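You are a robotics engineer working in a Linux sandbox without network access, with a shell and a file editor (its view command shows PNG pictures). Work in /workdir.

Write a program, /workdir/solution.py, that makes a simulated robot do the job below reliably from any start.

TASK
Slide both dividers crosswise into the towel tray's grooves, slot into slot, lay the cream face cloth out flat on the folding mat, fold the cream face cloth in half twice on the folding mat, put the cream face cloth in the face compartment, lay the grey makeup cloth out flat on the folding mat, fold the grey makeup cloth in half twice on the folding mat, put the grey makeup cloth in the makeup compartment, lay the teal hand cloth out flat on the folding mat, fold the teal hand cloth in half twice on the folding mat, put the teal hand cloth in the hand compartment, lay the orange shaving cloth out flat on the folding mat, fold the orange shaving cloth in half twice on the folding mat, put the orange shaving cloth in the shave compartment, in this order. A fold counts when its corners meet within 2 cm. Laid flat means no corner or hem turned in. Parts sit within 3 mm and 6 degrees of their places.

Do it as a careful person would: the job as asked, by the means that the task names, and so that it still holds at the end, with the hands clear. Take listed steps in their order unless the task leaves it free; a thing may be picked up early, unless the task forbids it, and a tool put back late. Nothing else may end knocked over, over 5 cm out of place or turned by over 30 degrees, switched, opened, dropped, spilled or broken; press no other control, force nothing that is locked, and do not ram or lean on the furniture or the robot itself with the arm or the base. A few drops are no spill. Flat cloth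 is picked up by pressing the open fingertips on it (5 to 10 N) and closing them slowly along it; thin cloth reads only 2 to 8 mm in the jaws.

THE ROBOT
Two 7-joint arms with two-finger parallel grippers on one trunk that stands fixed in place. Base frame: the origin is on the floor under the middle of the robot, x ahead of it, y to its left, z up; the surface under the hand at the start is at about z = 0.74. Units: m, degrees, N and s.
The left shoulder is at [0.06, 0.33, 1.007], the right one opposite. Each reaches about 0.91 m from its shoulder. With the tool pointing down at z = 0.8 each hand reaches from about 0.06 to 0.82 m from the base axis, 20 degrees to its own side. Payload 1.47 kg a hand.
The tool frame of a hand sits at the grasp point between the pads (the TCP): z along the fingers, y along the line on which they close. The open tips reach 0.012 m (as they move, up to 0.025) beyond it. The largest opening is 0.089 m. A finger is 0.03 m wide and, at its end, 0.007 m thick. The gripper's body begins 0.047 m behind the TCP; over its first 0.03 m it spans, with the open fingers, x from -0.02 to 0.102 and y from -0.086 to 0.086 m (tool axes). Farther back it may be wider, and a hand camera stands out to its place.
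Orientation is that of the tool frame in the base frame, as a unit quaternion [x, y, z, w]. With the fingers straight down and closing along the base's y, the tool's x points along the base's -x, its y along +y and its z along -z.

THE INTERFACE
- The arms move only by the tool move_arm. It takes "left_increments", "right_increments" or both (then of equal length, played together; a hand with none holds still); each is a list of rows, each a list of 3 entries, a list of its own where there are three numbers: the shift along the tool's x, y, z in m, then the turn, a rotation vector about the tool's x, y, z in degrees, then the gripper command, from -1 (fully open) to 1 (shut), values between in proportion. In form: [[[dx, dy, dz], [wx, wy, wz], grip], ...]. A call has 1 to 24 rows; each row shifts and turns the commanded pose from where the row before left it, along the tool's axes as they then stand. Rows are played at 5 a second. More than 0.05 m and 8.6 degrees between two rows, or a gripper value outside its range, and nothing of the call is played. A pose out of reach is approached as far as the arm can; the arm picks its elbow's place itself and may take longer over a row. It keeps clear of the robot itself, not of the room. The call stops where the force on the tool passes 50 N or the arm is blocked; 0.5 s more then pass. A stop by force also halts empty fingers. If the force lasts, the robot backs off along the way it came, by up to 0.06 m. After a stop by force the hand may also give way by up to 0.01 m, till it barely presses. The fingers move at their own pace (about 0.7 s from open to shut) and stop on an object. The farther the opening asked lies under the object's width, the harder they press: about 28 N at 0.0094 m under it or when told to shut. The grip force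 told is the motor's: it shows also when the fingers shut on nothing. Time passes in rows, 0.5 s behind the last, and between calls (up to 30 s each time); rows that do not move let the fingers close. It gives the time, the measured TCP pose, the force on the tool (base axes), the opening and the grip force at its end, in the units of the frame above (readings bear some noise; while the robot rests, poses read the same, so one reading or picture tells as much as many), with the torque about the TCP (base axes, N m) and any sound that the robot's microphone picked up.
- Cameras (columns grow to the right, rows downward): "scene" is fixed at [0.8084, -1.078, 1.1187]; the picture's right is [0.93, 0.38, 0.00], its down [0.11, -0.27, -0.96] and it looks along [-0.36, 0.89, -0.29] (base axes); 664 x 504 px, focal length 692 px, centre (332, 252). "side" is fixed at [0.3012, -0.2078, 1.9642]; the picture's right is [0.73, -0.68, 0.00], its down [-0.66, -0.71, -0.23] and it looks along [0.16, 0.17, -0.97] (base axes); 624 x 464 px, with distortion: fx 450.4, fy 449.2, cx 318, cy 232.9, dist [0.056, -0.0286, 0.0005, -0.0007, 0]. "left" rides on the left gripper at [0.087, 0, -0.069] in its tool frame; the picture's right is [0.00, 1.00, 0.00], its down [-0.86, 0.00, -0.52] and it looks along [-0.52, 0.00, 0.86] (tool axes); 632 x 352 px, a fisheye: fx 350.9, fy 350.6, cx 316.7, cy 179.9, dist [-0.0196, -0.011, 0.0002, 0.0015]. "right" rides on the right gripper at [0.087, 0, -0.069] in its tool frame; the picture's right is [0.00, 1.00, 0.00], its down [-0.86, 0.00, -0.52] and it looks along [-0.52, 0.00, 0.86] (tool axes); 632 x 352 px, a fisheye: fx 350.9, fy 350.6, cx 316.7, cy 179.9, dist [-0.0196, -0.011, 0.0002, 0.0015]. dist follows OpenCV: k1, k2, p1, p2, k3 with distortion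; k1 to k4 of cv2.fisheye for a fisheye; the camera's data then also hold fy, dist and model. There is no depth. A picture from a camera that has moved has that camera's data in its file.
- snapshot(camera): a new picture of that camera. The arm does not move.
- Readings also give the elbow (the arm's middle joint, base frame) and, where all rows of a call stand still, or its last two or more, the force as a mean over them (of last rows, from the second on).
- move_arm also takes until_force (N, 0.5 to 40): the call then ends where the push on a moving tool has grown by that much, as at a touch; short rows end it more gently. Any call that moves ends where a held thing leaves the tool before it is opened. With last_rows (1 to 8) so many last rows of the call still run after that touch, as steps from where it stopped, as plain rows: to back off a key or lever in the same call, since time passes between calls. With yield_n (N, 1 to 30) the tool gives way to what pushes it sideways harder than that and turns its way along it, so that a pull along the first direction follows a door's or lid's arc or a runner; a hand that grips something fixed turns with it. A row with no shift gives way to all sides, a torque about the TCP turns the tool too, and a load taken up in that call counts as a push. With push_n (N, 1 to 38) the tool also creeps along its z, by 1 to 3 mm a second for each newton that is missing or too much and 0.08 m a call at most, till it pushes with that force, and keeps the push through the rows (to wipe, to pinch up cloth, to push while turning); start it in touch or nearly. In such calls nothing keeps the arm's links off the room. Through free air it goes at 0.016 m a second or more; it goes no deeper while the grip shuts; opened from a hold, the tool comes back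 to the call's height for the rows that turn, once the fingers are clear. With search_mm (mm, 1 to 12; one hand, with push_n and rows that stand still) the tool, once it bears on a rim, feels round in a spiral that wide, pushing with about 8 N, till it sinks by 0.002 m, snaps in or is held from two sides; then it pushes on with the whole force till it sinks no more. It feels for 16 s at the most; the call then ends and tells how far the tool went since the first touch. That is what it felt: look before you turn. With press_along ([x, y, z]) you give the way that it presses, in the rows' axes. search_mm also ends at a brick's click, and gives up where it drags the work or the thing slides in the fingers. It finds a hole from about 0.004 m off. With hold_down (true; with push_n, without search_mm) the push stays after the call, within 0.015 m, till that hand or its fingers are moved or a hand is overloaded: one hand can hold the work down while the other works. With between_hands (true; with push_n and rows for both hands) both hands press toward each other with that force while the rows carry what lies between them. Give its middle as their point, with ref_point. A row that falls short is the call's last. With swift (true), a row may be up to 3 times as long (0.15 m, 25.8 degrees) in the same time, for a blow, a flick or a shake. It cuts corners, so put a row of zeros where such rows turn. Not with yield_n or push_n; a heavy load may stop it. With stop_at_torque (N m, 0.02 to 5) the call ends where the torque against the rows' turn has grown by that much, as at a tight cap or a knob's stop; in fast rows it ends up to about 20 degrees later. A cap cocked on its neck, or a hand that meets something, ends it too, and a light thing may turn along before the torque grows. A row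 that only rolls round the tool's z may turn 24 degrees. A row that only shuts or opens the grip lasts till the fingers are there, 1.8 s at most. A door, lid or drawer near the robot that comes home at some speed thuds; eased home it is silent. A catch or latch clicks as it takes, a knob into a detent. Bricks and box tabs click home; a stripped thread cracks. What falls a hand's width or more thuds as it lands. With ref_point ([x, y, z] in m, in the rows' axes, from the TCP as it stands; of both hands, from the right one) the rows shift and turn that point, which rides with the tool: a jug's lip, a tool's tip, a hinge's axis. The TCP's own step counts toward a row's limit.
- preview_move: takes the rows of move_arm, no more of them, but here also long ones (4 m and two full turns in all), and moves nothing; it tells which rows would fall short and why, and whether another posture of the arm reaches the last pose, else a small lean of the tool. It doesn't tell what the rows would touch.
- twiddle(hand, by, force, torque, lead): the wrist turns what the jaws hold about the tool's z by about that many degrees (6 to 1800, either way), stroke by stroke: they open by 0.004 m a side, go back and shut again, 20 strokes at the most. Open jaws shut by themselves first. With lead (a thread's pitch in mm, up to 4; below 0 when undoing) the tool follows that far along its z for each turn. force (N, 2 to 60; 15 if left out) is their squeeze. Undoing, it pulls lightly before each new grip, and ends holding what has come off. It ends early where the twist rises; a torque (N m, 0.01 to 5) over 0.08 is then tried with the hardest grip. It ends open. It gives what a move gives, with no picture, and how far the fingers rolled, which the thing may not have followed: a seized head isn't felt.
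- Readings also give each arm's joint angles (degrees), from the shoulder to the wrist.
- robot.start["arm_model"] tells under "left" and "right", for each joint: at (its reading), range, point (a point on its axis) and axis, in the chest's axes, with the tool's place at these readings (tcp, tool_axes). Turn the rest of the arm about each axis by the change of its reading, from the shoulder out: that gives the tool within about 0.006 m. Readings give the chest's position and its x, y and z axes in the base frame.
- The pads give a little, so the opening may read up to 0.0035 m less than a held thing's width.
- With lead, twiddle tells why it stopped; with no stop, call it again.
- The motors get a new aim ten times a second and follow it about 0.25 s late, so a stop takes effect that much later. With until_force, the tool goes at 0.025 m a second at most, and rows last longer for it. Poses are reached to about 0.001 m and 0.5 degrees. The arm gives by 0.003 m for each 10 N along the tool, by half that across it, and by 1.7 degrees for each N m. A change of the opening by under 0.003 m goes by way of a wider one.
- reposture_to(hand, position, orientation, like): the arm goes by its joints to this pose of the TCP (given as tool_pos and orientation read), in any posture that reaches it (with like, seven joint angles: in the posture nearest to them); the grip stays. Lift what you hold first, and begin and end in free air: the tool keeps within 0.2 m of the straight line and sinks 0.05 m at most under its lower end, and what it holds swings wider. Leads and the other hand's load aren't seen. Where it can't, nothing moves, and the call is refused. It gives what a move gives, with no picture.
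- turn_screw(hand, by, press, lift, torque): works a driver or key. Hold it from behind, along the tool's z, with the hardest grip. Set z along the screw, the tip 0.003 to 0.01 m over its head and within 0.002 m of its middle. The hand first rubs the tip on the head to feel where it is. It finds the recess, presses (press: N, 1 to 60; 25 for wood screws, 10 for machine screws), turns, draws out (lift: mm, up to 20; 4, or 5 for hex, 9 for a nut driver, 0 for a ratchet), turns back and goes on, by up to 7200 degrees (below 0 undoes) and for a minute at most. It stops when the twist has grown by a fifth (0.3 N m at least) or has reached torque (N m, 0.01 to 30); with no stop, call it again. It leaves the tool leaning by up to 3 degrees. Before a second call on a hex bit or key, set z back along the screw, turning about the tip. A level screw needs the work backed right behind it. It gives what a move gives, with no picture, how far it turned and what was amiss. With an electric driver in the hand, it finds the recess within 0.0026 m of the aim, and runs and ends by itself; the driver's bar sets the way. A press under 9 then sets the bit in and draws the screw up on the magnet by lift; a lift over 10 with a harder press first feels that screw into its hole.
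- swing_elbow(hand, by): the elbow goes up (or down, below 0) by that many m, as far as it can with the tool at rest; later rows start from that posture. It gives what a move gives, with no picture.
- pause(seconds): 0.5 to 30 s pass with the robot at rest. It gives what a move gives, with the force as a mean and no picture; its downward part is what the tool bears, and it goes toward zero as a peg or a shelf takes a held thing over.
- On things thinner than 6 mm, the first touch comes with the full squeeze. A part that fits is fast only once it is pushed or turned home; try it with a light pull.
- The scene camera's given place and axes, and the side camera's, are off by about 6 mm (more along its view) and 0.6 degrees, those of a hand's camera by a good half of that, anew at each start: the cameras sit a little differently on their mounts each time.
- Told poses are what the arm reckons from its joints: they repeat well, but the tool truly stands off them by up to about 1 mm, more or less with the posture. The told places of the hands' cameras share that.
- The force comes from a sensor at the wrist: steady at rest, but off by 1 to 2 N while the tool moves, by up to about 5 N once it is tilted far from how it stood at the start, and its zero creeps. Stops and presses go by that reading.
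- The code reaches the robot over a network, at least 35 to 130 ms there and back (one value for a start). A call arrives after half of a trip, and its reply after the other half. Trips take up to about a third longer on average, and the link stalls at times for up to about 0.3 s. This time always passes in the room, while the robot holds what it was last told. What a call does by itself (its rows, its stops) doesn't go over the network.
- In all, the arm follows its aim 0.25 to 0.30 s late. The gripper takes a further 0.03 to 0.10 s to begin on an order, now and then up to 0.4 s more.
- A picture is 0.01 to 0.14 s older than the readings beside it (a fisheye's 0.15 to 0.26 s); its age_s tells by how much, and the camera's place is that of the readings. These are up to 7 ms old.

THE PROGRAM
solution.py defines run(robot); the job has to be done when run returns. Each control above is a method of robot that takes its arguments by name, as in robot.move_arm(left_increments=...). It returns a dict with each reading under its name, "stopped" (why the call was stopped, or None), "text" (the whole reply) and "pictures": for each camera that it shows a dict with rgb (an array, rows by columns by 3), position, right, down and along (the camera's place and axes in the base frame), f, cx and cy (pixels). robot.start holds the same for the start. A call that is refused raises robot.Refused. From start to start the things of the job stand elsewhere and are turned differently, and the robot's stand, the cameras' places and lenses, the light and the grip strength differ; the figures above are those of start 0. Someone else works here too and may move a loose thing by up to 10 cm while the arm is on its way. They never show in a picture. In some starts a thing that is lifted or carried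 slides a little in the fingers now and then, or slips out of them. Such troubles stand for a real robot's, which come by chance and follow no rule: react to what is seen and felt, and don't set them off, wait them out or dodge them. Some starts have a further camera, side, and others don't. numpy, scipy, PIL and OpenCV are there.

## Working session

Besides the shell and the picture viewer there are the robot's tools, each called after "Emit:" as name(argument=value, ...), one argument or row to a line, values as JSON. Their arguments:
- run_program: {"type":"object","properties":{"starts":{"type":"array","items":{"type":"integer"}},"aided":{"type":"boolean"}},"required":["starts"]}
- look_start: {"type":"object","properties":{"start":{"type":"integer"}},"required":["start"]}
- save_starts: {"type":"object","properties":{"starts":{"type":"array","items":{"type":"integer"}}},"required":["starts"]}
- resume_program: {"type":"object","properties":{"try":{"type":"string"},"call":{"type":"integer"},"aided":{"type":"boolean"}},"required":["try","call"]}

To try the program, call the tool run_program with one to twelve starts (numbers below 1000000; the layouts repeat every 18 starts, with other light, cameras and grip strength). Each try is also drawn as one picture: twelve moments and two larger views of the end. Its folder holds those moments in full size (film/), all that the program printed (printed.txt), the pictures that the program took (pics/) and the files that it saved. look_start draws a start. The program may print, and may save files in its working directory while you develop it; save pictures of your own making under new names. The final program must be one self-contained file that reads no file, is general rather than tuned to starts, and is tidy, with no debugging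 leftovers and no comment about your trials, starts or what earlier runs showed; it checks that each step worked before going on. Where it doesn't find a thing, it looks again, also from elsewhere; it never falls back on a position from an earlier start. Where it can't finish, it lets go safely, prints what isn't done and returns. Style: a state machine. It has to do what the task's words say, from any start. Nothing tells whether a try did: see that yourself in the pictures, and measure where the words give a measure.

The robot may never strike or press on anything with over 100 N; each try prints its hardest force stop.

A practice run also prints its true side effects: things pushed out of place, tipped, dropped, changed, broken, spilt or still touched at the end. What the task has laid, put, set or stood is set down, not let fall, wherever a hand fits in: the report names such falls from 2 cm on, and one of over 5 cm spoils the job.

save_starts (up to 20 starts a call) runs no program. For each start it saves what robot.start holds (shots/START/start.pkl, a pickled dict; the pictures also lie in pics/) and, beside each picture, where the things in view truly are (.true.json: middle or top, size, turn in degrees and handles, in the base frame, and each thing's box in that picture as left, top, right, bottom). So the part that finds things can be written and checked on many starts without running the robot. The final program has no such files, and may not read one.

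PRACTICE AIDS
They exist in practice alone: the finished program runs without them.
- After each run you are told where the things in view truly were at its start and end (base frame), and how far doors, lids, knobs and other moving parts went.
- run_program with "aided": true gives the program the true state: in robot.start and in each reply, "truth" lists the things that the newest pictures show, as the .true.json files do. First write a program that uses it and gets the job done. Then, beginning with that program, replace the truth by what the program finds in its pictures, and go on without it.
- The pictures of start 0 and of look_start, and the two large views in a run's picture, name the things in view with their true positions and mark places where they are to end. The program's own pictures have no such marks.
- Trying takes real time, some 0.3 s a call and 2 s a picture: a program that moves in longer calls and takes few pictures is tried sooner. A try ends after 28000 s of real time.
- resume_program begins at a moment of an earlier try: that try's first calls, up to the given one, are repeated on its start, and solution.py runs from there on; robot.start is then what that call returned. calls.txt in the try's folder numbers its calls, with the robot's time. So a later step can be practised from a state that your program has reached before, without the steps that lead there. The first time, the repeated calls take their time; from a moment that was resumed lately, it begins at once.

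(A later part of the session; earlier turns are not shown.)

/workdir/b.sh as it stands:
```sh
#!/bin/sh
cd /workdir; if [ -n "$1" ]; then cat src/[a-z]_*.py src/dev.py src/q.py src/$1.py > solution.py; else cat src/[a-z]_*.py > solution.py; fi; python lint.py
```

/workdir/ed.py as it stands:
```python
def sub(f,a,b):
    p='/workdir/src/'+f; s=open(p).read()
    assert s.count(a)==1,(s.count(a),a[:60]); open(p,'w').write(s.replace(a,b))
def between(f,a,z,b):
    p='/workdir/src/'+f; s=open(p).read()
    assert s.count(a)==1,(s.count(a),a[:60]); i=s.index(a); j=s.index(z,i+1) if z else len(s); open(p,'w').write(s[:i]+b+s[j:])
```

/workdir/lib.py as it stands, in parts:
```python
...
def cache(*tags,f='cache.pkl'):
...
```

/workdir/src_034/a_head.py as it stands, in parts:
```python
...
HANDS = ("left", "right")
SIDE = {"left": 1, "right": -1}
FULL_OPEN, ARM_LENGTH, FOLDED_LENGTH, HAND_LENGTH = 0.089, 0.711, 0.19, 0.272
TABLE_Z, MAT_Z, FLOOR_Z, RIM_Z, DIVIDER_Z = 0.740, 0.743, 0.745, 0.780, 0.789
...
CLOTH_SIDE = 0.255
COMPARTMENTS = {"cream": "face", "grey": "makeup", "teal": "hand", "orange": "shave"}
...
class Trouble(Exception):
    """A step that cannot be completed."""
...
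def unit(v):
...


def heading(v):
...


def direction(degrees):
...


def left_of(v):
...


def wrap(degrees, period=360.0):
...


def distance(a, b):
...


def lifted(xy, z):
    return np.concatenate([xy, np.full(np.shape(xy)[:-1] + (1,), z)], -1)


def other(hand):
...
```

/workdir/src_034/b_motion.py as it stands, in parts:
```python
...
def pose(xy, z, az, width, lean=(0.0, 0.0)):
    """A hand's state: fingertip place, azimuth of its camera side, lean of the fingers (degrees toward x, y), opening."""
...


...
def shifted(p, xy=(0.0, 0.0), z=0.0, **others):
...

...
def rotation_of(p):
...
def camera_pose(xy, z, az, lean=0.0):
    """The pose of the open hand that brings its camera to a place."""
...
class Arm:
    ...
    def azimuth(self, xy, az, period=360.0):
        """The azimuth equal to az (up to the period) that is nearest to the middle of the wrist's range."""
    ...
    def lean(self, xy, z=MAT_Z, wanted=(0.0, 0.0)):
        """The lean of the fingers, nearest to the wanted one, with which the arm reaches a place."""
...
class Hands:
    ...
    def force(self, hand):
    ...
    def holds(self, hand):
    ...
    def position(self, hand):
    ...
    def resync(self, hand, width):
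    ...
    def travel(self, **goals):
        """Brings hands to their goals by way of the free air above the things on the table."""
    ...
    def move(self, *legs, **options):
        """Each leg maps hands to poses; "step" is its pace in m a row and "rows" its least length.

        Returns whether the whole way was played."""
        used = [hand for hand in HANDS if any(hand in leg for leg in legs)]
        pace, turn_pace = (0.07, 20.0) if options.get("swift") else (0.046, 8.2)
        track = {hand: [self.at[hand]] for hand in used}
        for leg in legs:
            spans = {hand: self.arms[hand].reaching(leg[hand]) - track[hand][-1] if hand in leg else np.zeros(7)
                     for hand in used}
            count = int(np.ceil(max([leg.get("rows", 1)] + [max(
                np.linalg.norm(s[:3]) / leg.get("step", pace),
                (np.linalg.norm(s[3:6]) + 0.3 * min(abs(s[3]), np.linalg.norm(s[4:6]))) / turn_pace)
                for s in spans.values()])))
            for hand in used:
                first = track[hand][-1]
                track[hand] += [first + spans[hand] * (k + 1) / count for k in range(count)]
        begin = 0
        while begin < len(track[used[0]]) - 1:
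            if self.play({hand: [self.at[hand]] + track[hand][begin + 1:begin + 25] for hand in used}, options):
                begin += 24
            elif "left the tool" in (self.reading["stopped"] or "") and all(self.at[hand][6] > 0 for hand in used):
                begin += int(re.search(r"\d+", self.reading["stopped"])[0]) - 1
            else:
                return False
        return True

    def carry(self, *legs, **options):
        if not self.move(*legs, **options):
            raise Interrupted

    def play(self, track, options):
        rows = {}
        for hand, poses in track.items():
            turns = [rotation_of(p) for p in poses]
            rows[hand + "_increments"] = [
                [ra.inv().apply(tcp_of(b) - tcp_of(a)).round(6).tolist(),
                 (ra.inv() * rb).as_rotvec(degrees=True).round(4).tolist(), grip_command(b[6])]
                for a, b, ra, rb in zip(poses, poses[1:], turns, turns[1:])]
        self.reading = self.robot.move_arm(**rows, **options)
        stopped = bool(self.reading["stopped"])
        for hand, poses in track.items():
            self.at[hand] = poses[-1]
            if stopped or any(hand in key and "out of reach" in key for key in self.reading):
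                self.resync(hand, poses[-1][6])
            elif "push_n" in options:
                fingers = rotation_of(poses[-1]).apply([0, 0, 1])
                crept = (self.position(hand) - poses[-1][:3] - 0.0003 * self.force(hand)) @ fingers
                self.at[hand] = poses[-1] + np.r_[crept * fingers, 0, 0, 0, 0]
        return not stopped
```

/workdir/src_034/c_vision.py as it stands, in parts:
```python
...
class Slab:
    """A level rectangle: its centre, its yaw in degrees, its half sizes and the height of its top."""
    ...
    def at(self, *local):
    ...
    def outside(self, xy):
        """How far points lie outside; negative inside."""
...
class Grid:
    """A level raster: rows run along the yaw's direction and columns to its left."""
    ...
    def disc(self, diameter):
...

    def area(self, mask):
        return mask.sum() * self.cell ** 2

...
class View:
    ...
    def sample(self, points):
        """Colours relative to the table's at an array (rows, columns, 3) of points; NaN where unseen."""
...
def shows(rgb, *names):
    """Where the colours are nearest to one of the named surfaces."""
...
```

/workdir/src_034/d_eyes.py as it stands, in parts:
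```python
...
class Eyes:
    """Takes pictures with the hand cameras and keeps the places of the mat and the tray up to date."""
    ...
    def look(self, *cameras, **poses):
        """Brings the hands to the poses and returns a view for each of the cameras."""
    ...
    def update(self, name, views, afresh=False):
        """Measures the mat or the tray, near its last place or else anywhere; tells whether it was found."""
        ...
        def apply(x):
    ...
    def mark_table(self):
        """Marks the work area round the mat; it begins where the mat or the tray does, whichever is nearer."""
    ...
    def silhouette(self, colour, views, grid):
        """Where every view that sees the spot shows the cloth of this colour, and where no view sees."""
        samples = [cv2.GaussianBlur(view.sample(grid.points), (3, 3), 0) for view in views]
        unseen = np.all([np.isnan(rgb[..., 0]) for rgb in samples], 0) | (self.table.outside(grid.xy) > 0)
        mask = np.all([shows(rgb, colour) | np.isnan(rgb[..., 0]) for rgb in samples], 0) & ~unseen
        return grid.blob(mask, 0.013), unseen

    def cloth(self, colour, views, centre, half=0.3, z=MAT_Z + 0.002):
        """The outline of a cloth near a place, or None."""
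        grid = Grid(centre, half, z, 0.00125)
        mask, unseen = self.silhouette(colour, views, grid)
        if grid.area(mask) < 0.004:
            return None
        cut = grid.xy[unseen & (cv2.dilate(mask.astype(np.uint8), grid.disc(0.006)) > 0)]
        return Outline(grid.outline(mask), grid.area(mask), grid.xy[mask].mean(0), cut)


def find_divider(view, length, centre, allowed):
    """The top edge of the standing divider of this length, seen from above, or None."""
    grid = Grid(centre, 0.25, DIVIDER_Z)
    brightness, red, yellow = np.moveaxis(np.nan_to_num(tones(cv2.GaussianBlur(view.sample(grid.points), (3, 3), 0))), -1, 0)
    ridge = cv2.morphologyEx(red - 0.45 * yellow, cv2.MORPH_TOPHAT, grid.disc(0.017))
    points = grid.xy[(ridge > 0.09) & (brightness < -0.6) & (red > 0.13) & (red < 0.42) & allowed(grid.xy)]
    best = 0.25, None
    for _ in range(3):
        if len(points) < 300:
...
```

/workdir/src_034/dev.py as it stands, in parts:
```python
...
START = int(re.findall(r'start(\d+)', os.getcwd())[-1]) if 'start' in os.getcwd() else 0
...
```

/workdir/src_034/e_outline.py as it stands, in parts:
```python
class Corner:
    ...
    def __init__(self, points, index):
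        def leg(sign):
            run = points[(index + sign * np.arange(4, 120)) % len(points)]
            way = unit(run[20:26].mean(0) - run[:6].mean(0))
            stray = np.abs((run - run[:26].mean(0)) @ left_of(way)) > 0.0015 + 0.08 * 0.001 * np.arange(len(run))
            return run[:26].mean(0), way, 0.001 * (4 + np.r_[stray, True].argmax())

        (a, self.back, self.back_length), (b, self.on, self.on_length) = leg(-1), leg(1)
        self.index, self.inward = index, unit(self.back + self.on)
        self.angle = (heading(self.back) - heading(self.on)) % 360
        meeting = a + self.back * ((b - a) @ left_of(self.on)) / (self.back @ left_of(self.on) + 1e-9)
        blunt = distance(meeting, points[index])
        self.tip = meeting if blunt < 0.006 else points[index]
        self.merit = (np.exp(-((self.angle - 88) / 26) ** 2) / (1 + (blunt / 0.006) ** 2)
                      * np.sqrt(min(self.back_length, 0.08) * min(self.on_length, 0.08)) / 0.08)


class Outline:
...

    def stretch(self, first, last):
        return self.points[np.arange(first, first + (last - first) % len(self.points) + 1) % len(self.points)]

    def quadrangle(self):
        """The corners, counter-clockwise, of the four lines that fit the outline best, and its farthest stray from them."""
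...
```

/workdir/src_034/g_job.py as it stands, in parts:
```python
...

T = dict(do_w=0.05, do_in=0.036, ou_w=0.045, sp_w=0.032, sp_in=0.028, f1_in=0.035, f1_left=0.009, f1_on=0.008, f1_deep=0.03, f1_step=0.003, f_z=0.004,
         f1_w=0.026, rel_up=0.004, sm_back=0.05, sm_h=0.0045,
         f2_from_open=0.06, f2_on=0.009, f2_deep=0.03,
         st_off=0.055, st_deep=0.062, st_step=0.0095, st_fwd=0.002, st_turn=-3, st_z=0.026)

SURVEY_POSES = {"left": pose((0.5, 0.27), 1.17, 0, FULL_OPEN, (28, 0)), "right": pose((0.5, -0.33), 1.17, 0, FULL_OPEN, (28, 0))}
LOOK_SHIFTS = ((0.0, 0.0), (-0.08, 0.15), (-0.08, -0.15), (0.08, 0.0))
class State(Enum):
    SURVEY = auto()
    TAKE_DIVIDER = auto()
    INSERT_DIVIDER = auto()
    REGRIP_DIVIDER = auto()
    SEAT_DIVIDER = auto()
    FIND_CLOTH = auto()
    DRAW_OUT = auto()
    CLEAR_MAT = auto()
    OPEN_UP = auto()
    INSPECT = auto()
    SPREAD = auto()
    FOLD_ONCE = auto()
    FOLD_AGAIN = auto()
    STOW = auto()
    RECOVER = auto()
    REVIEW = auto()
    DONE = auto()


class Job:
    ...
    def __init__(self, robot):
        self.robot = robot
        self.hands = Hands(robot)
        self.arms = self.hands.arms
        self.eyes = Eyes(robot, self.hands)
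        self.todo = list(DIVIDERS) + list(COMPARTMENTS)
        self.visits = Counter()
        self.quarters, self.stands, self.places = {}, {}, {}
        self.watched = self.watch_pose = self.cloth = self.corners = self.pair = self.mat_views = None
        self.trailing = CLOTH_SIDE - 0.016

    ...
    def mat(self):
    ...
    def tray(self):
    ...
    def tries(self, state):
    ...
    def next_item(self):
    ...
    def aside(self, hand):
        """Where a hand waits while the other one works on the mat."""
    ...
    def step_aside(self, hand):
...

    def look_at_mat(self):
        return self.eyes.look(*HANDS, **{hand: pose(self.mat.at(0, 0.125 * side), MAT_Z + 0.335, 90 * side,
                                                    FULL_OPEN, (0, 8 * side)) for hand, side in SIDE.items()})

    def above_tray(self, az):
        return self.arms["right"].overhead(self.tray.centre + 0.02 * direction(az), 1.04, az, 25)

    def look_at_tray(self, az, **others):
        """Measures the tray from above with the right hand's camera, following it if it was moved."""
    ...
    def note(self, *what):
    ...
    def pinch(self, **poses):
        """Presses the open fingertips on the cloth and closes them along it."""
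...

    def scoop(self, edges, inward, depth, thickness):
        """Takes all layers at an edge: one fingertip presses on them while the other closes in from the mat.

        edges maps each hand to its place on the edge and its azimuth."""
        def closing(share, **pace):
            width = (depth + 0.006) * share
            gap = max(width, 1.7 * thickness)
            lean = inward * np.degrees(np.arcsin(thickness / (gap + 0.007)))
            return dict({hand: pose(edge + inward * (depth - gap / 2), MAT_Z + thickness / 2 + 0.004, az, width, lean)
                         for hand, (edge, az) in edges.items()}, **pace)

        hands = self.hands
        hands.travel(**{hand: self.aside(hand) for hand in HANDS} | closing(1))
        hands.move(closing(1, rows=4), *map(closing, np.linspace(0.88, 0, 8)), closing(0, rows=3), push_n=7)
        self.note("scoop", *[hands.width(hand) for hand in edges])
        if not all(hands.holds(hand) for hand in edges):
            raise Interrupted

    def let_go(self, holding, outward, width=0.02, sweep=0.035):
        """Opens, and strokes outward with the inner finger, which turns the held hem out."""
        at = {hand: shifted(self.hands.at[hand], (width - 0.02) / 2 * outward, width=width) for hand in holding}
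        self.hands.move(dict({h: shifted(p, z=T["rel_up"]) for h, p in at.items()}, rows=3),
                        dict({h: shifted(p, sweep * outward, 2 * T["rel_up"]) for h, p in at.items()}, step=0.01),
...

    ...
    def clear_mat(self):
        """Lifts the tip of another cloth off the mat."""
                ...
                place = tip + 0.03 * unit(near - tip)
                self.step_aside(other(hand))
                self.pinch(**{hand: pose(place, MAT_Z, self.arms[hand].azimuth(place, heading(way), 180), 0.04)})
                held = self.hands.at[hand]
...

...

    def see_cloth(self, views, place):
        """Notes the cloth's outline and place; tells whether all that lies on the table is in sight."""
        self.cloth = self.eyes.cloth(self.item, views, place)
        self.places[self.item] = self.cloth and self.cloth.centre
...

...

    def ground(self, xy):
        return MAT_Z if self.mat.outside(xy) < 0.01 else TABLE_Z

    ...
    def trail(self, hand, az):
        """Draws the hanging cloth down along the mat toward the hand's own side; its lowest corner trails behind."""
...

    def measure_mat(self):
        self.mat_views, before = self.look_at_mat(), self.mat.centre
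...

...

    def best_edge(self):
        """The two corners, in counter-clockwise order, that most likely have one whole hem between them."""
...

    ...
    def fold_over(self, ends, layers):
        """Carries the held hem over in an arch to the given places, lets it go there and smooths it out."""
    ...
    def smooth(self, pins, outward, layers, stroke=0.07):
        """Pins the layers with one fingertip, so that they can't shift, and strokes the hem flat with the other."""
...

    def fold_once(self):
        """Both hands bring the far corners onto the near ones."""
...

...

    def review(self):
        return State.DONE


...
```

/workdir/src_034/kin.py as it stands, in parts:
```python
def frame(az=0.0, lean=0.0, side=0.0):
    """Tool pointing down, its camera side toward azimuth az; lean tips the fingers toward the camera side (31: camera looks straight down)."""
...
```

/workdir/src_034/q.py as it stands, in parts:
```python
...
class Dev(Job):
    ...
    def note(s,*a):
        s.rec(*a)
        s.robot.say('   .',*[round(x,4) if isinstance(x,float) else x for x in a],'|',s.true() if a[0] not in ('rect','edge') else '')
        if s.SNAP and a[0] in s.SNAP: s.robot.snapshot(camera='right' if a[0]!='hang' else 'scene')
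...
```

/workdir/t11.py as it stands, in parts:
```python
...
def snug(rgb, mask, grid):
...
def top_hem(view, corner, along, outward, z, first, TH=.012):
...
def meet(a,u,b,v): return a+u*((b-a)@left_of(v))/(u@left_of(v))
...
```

```bash
cd /workdir; python - <<'E'
from ed import *
sub('a_head.py','0.089, 0.711, 0.19, 0.272','0.089, 0.711, 0.215, 0.272')
sub('a_head.py','''def lifted(xy, z):''','''def extent(points):
    """The largest distance between two of the points."""
    return max(distance(a, b) for a in points for b in points)


def meeting(a, way_a, b, way_b):
    """Where two lines, each given by a point and a direction, cross."""
    return a + way_a * ((b - a) @ left_of(way_b)) / (way_a @ left_of(way_b) + 1e-9)


def lifted(xy, z):''')
between('b_motion.py','''        begin = 0
        while begin''','''    def carry(''','''        rows = [dict(zip(used, poses)) for poses in zip(*track.values())][1:]
        self.play({hand: track[hand][:25] for hand in used}, options)
        stop, short = self.reading["stopped"], self.fell_short()
        if stop and not ("left the tool" in stop and all(self.at[hand][6] > 0 for hand in used)):
            return False
        done = int(re.search(r"\\d+", stop or short)[0]) - bool(stop) if stop or short else 24
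        return not rows[done:] or self.move(*rows[done:], **options)

    def fell_short(self):
        return next((text for key, text in self.reading.items() if "out of reach" in key), None)

''')
between('b_motion.py','''        stopped = bool(self.reading["stopped"])''',None,'''        for hand, poses in track.items():
            self.at[hand] = poses[-1]
            if self.reading["stopped"] or self.fell_short():
                self.resync(hand, poses[-1][6])
            elif "push_n" in options:
                fingers = rotation_of(poses[-1]).apply([0, 0, 1])
                crept = (self.position(hand) - poses[-1][:3] - 0.0003 * self.force(hand)) @ fingers
                self.at[hand] = poses[-1] + np.r_[crept * fingers, 0, 0, 0, 0]


''')
sub('c_vision.py','''    def area(self, mask):''','''    def snug(self, mask, rgb):
        """The mask with its border moved to where the colour is halfway between those of its two sides."""
        def blur(image):
            return cv2.GaussianBlur(image, (0, 0), 0.004 / self.cell).reshape(image.shape)

        seen, rgb = np.isfinite(rgb[..., 0]), np.nan_to_num(rgb)
        sides = [cv2.erode((side & seen).astype(np.float32), self.disc(0.009))[..., None] for side in (mask, ~mask)]
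        inner, outer = (blur(rgb * side) / (blur(side) + 1e-9) for side in sides)
        border = (sum(sides) == 0) & (np.minimum(*map(blur, sides)) > 0.001)
        return np.where(border[..., 0] & seen, ((rgb - 0.45 * inner - 0.55 * outer) * (inner - outer)).sum(-1) > 0, mask)

    def area(self, mask):''')
sub('d_eyes.py','''np.all([shows(rgb, colour) | np.isnan''','''np.all([grid.snug(shows(rgb, colour), rgb) | np.isnan''')
sub('d_eyes.py','''grid = Grid(centre, half, z, 0.00125)''','''grid = Grid(centre, half, z, half / 240)''')
sub('d_eyes.py','''def find_divider(''','''def top_hem(view, corner, along, outward, z, first):
    """A point and the direction of the innermost straight step down in brightness that runs toward a corner, or None."""
    way, across, slopes = np.arange(first, first + 0.036, 0.001), np.arange(-0.036, 0.014, 0.0005), np.linspace(-0.3, 0.3, 25)
    offsets = across + slopes[:, None, None] * (way - way.mean())[:, None]
    points = corner + way[:, None, None] * along + offsets[..., None] * outward
    rgb = view.sample(lifted(points.reshape(-1, len(across), 2), z)).reshape(*offsets.shape, 3)
    light = np.log(rgb @ np.median(np.nan_to_num(rgb[:, :, 0], nan=1), (0, 1)) ** 3).mean(1)
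    fine, coarse = (ndimage.gaussian_filter1d(light, width, order=1) for width in (1.5, 6))
    steps = np.nan_to_num(np.minimum(coarse - fine, -fine))
    found = np.flatnonzero((steps.max(0) > 0.018) & (steps.max(0) == ndimage.maximum_filter1d(steps.max(0), 9)))
    if not len(found):
        return None
    return corner + way.mean() * along + across[found[0]] * outward, along + slopes[steps[:, found[0]].argmax()] * outward


def top_corner(view, corner, ways, z):
    """The corner of a folded cloth's top layer, near that of its outline, from which the hems run two ways; or None."""
    for first in (0.02, 0.005):
        hems = [top_hem(view, corner, along, -inward, z, first) for along, inward in (ways, ways[::-1])]
        if None in hems:
            return None
        corner = meeting(*hems[0], *hems[1])
    return corner


def find_divider(''')
sub('e_outline.py','''        meeting = a + self.back * ((b - a) @ left_of(self.on)) / (self.back @ left_of(self.on) + 1e-9)
        blunt = distance(meeting, points[index])
        self.tip = meeting if blunt < 0.006 else points[index]''','''        sharp = meeting(a, self.back, b, self.on)
        blunt = distance(sharp, points[index])
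        self.tip = sharp if blunt < 0.006 else points[index]''')
sub('e_outline.py','''    def stretch(self''','''    def farthest(self, way):
        return self.points[(self.points @ way).argmax()]

    def border(self, place, way):
        """Where the line through a place leaves the outline in a direction."""
        return self.points[((self.points - place) @ way - 3 * np.abs((self.points - place) @ left_of(way))).argmax()]

    def tips(self, yaw):
        """The corners of the layers that stick out at the near left of a folded cloth."""
        near = self.points[np.linalg.norm(self.points - self.farthest(direction(yaw + 135)), axis=1) < 0.04]
        return [near[(near @ direction(yaw + turn)).argmax()] for turn in (110, 135, 160)]

    def stretch(self''')
between('g_job.py','T = dict(','SURVEY_POSES =','''T = dict(do_w=0.05, do_in=0.036, ou_w=0.045, sp_w=0.032, sp_in=0.028, f1_in=0.035, f1_left=0.009, f1_slack=0.0, f1_on=0.0145, f1_deep=0.022, f1_step=0.003, f_z=0.004,
         f1_w=0.026, rel_up=0.004, sm_back=0.05, sm_h=0.0045,
         f2_from_open=0.06, f2_on=0.009, f2_deep=0.034, f2_fwd=0.0,
         st_off=0.056, st_deep=0.060, st_step=0.0095, st_turn=-3, st_z=0.026)


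''')
sub('g_job.py','''    STOW = auto()
''','''    STOW = auto()
    CHECK_STOWED = auto()
    UNFOLD = auto()
''')
sub('g_job.py','self.cloth = self.corners = self.pair = self.mat_views = None','self.mat_views = None\n        self.cloth = self.pair = self.corners = self.frame = self.tops = self.handle = None')
between('g_job.py','    def look_at_mat(self):','    def above_tray','''    def look_at_mat(self, ahead=0.0, height=0.335):
        return self.eyes.look(*HANDS, **{hand: pose(self.mat.at(ahead, 0.125 * side), MAT_Z + height, 90 * side,
                                                    FULL_OPEN, (0, 8 * side)) for hand, side in SIDE.items()})

''')
between('g_job.py','    def scoop(self','    def let_go','''    def scoop(self, edges, inward, depth, thickness):
        """Takes all layers at an edge: one fingertip presses on them while the other closes in from the mat.

        edges maps each hand to its place on the edge and its azimuth."""
        def closing(share, **pace):
            leg = {}
            for hand, (edge, az) in edges.items():
                width = (depth + np.clip(-0.006 - self.mat.outside(edge), -0.003, 0.006)) * share
                gap = max(width, 1.7 * thickness)
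                leg[hand] = pose(edge + inward * (depth - gap / 2), MAT_Z + thickness / 2 + 0.004, az, width,
                                 inward * np.degrees(np.arcsin(thickness / (gap + 0.007))))
            return dict(leg, **pace)

        hands = self.hands
        hands.travel(**{hand: self.aside(hand) for hand in HANDS} | closing(1))
        hands.move(closing(1, rows=4), *map(closing, np.linspace(0.88, 0, 8)), closing(0, rows=3), push_n=7)
        self.note("scoop", *[hands.width(hand) for hand in edges])
        if not all(hands.holds(hand) and hands.width(hand) > 0.7 * thickness
                   and np.linalg.norm(hands.force(hand)[:2]) < 20 for hand in edges):
            raise Interrupted

''')
between('g_job.py','''        self.step_aside(other(hand))
        self.pinch(**{hand: pose(place, self.ground(place), az, T["do_w"], lean)})''','    def ground(','''        return self.pull(hand, pose(place, self.ground(place), az, T["do_w"], lean), corner.inward)

    def pull(self, hand, grip, inward):
        """Pinches the cloth near a corner, lifts it till it hangs free, and trails it over the mat."""
        arm, centre, az = self.arms[hand], self.cloth.centre, grip[3]
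        self.step_aside(other(hand))
        self.pinch(**{hand: grip})
        way = (((grip[:2] + centre) / 2, 0.95), (centre + 0.4 * (self.mat.centre - centre), 1.12))
        if self.tray.outside(centre) < 0.05:
            way = (way[0], (centre, 1.15), (self.mat.at(0, -0.14), 1.15))
        self.hands.carry(*[{hand: pose(xy, z, az, 0, arm.lean(xy, z))} for xy, z in way])
        self.trail(hand, az + self.mat.yaw - 90 * SIDE[hand] - heading(inward))
        return State.OPEN_UP

''')
between('g_job.py','    def measure_mat(self):','    def best_edge','''    def measure_mat(self, *viewpoint):
        self.mat_views, before = self.look_at_mat(*viewpoint), self.mat.centre
        if self.eyes.update("mat", self.mat_views) and distance(before, self.mat.centre) > 0.02:
            self.mat_views = self.look_at_mat(*viewpoint)

    def inspect(self):
        """Decides whether the cloth lies flat on the mat, can be spread by one edge, or has to be drawn out anew."""
        self.measure_mat()
        if not self.see_cloth(self.mat_views, self.mat.centre):
            return State.FIND_CLOTH
        corners, stray = self.cloth.quadrangle()
        corners = np.roll(corners, -int(self.mat.local(corners).sum(1).argmax()), 0)
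        sides = np.linalg.norm(corners - np.roll(corners, -1, 0), axis=1)
        yaw = heading(corners[0] - corners[2] + left_of(corners[1] - corners[3]) * -1) - 45
        self.note("rect", self.mat.local(corners).round(3).tolist(), sides.round(3), round(stray, 4), round(self.cloth.area, 4), yaw)
        if stray < 0.008 and np.abs(sides - CLOTH_SIDE).max() < 0.011 and abs(wrap(yaw - self.mat.yaw)) < 12:
            self.corners = np.array([self.cloth.farthest(direction(yaw + turn)) for turn in (45, 135, 225, 315)])
            self.frame = Slab(self.corners[1], yaw, (0, 0), MAT_Z)
            if (self.mat.outside(self.corners) < (-0.007, -0.011, -0.002, -0.007)).all():
                return State.FOLD_ONCE
            self.trailing -= 0.7 * np.clip(self.mat.local(corners.mean(0))[0] - 0.001, -0.02, 0.02)
        self.pair = self.best_edge()
        return State.SPREAD if self.pair else State.DRAW_OUT

''')
sub('g_job.py','+ left_of(corners[1] - corners[3]) * -1)','+ left_of(corners[3] - corners[1]))')
sub('g_job.py','''    def see_cloth(self, views, place):''','''    def see_cloth(self, views, place, *window):''')
sub('g_job.py','''self.eyes.cloth(self.item, views, place)''','''self.eyes.cloth(self.item, views, place, *window)''')
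between('g_job.py','    def fold_once(self):','    def review(self):','''    def see_folded(self, size, z):
        """Looks closely at the folded cloth; tells whether its outline fills the place that the fold should leave."""
        self.measure_mat(-0.135, 0.19)
        if not self.see_cloth(self.mat_views, self.mat.centre, 0.2, z):
            return False
        local = self.frame.local(self.cloth.points)
        misfit = np.r_[local.min(0), local.max(0)] - (0, -size[1], size[0], 0)
        self.note("box", misfit, self.cloth.area)
        return np.abs(misfit).max() < 0.035

    def fold_once(self):
        """Both hands bring the far corners onto the near ones.

        They end a little to the left, since the second fold will shift the two layers against each other."""
        far_left, near_left, near_right, far_right = self.corners
        ahead, left = self.frame.axes
        edges, ends = {}, {}
        for hand, far, near in (("left", far_left, near_left), ("right", far_right, near_right)):
            inset = -T["f1_in"] * SIDE[hand] * left
            edges[hand] = self.cloth.border(far + inset, ahead), self.frame.yaw + 90 * SIDE[hand]
            ends[hand] = (self.cloth.border(near + inset, -ahead) + (T["f1_deep"] - T["f1_on"]) * ahead
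                          + (T["f1_left"] - T["f1_slack"] * SIDE[hand]) * left)
        self.scoop(edges, -ahead, T["f1_deep"], T["f1_step"])
        self.fold_over(ends, 2)
        self.note("f1")
        if not self.see_folded((CLOTH_SIDE / 2, CLOTH_SIDE), MAT_Z + 0.005):
            return State.INSPECT
        self.tops = [top_corner(view, self.cloth.farthest(side * left - ahead), (ahead, -side * left), MAT_Z + 0.011)
                     for view, side in zip(self.mat_views, SIDE.values())]
        if any(top is None for top in self.tops):
            return State.DRAW_OUT
        gaps = (self.tops - self.corners[1:3]) @ self.frame.axes.T
        self.note("gaps", gaps.round(4).tolist())
        self.handle = "left", self.tops[0], MAT_Z + 0.006
        return State.FOLD_AGAIN if (np.abs(gaps - ((0.002, 0.008), (-0.006, 0.009))) < (0.011, 0.007)).all() else State.UNFOLD

    def fold_again(self):
        """The right hand brings the right end, both layers, onto the left end."""
        far_left, near_left, near_right, far_right = self.corners
        ahead, left = self.frame.axes
        skew = (self.tops[0] - near_left - self.tops[1] + near_right) @ ahead
        edge = near_right + T["f2_from_open"] * unit(far_right - near_right)
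        goal = near_left + (T["f2_from_open"] + skew / 2 + T["f2_fwd"]) * unit(far_left - near_left)
        way = unit(goal - edge)
        self.scoop({"right": (edge, heading(way) - 90)}, way, T["f2_deep"], 0.007)
        self.fold_over({"right": goal - (T["f2_deep"] - T["f2_on"]) * way}, 4)
        self.note("f2")
        if not self.see_folded((CLOTH_SIDE / 2, CLOTH_SIDE / 2), MAT_Z + 0.014):
            return State.INSPECT
        tips = self.cloth.tips(self.frame.yaw)
        top = top_corner(self.mat_views[0], tips[1], (ahead, -left), MAT_Z + 0.023)
        if top is None:
            return State.DRAW_OUT
        self.handle = "left", top, MAT_Z + 0.018
        self.note("packet", self.frame.local([self.tops[0], top, *tips]).round(4).tolist(), extent([near_left, self.tops[0], top, *tips]))
        return State.STOW if extent([near_left, self.tops[0], top, *tips]) < T.get("lim", 0.019) else State.UNFOLD

    def unfold(self):
        """Takes a cloth whose corners don't meet by its top layer, to lay it out anew."""
        hand, corner, z = self.handle
        inward = direction(self.mat.yaw - 45)
        return self.pull(hand, pose(corner + 0.04 * inward, z, self.mat.yaw + 90, 0.04), inward)

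    def compartment(self, colour):
        middle = self.tray.at(self.quarters[COMPARTMENTS[colour]] * (self.tray.half / 2 - 0.0028))
        return Slab(middle, self.tray.yaw, self.tray.half / 2 - 0.006, FLOOR_Z)

    def stow(self):
        """Takes the folded cloth by all its layers and trails it in over the far wall, which keeps the layers taut."""
        def over(way, z, **pace):
            return dict(right=pose(place + way * direction(yaw), FLOOR_Z + z, yaw + 90 + T["st_turn"], 0), **pace)

        hands, ahead = self.hands, self.frame.axes[0]
        self.look_at_tray(60, left=self.aside("left"))
        self.scoop({"right": (self.cloth.border(self.frame.at(0, -T["st_off"]), -ahead), self.frame.yaw + 90)}, ahead,
                   T["st_deep"], T["st_step"])
        held, yaw = hands.at["right"], wrap(self.tray.yaw, 90)
        place = Slab(self.compartment(self.item).centre, yaw, (0, 0), 0).at(self.frame.local(held[:2]) + (-0.057, 0.055))
        hands.carry(*[dict(right=shifted(held, way * ahead, z), step=0.025)
                      for way, z in ((0.014, 0.036), (0.06, 0.09), (0.06, 0.17))], over(0.125, 0.17, step=0.04))
        self.note("hang")
        hands.carry(*[over(*stage, step=0.02) for stage in ((0.125, 0.10), (0.05, 0.07), (0.02, 0.05), (0, T["st_z"]))])
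        self.note("held")
        self.let_go(["right"], -direction(yaw), 0.055, 0.0)
        self.note("laid")
        self.smooth({"right": place}, -direction(yaw), 5, 0.055)
        return State.CHECK_STOWED

    def lies_inside(self, colour, view):
        """The outline of a cloth that lies wholly within its compartment, or None."""
        room = self.compartment(colour)
        cloth = self.eyes.cloth(colour, [view], room.centre, 0.16, RIM_Z - 0.005)
        self.note("inside", cloth and (room.outside(cloth.points).max(), cloth.area))
        return cloth if cloth and room.outside(cloth.points).max() < 0.004 and cloth.area > 0.012 else None

    def check_stowed(self):
        """Sees that the cloth lies in its compartment and that its corners still meet."""
        self.cloth, yaw = self.lies_inside(self.item, self.look_at_tray(60)), wrap(self.tray.yaw, 90)
        self.places[self.item] = self.compartment(self.item).centre
        if not self.cloth:
            return State.FIND_CLOTH
        corner = self.cloth.farthest(direction(yaw + 135))
        view, = self.eyes.look("right", right=camera_pose(corner + 0.015 * direction(yaw + 135), FLOOR_Z + 0.24, 90, 14))
        near = self.eyes.cloth(self.item, [view], corner, 0.14, FLOOR_Z + 0.012)
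        tips = (near or self.cloth).tips(yaw)
        top = top_corner(view, tips[1], (direction(yaw), direction(yaw - 90)), FLOOR_Z + 0.022)
        self.handle = "right", corner if top is None else top, FLOOR_Z + 0.018
        self.note("tray", top is not None and (tips - top).round(4).tolist(), top is not None and extent([top, *tips]))
        return self.next_item() if top is not None and extent([top, *tips]) < T.get("lim2", 0.019) else State.UNFOLD

''')
E
cat > src/x3.py <<'E'
VAR=dict(f1_deep=(.020,.023),f1_slack=(0,.003),st_deep=(.058,.063))
class Exp(Dev):
    LIMIT=900; SNAP=(); LOOPS=4
    def tune(s):
        k=(START%6)*4+list(COMPARTMENTS).index(s.item); r=np.random.default_rng(5)
        for n,v in VAR.items(): T[n]=v[r.permutation(24)[k]%len(v)]
        T['lim']=.024; T['lim2']=.03
        if s.item=='orange': T['lim2']=0
    def inspect(s):
        n=super().inspect()
        if T['lim2']==0 and s.tries(State.CHECK_STOWED) and n is State.FOLD_ONCE: raise Trouble('dev end')
        return n
E
sed -i "s/if a\[0\] not in ('rect','edge') else/if a[0] not in ('rect','edge','box','inside','held','free','f1','f2','laid','hang','scoop','pinch') else/" src/q.py
./b.sh x3; cat > t14.py <<'E'
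from lib import *
E={}
for o in cache('INSPECT'):
    e=Eyes(None,None); e.slabs={k:Slab(*v) for k,v in o['slabs'].items()}; e.mark_table()
    c=e.cloth(o['item'],o['views'],e.slabs['mat'].centre); q,stray=c.quadrangle(); q=np.roll(q,-int(q.sum(1).argmax()),0)
    yaw=heading(q[0]-q[2]+left_of(q[3]-q[1]))-45
    k=np.array([c.farthest(direction(yaw+t)) for t in (45,135,225,315)])
    E.setdefault(o['item'],[]).append(np.r_[(k-o['c'][:,:2]).ravel(),stray,np.linalg.norm(q-np.roll(q,1,0),axis=1).min(),yaw/1e3]*1e3)
for k,v in E.items(): print(k,np.mean(v,0).round(1),'\n    ',np.std(v,0).round(1),np.max(v,0)[8],np.min(v,0)[9])
E
python t14.py
```

```text
built ok 1581 lines
cream [  0.3  -2.4  -0.9  -2.3  -0.9   1.1   0.3   1.5   4.6 251.7  -0.1] 
     [1.6 1.1 1.5 1.  1.7 1.1 1.5 1.5 0.9 2.1 1.5] 6.765240252418536 246.08322906188837
grey [  0.3  -2.5  -0.6  -3.2  -0.7   1.2   0.8   1.3   4.4 252.2  -0.2] 
     [1.2 1.6 1.3 1.4 1.9 0.9 1.7 0.9 0.7 1.4 1.4] 6.296202003605256 248.65290776608808
teal [ -0.5  -2.2  -0.4  -2.5  -1.5   2.   -0.6   1.8   4.3 251.7  -1. ] 
     [1.1 1.6 1.6 1.6 2.7 1.5 1.3 1.3 1.  2.5 2. ] 6.377144874974377 246.60053311718593
orange [  0.6  -2.1   0.1  -2.1   0.    1.2   0.5   2.    4.2 252.9  -0.3] 
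     [1.5 1.4 1.5 1.2 1.6 0.9 1.7 1.3 0.7 2.7 0.7] 5.968237424374477 246.94476219081432
```

```bash
cd /workdir; python - <<'E'
from ed import *
sub('g_job.py','''np.array([self.cloth.farthest(direction(yaw + turn)) for turn in (45, 135, 225, 315)])''','''np.array([self.cloth.farthest(direction(yaw + turn)) + 0.002 * direction(yaw + 90 * np.sign(turn))
                                     for turn in (45, 135, -135, -45)])''')
sub('g_job.py','f2_deep=0.034,','f2_deep=0.0345,')
E
./b.sh x3
```

```text
built ok 1582 lines
```

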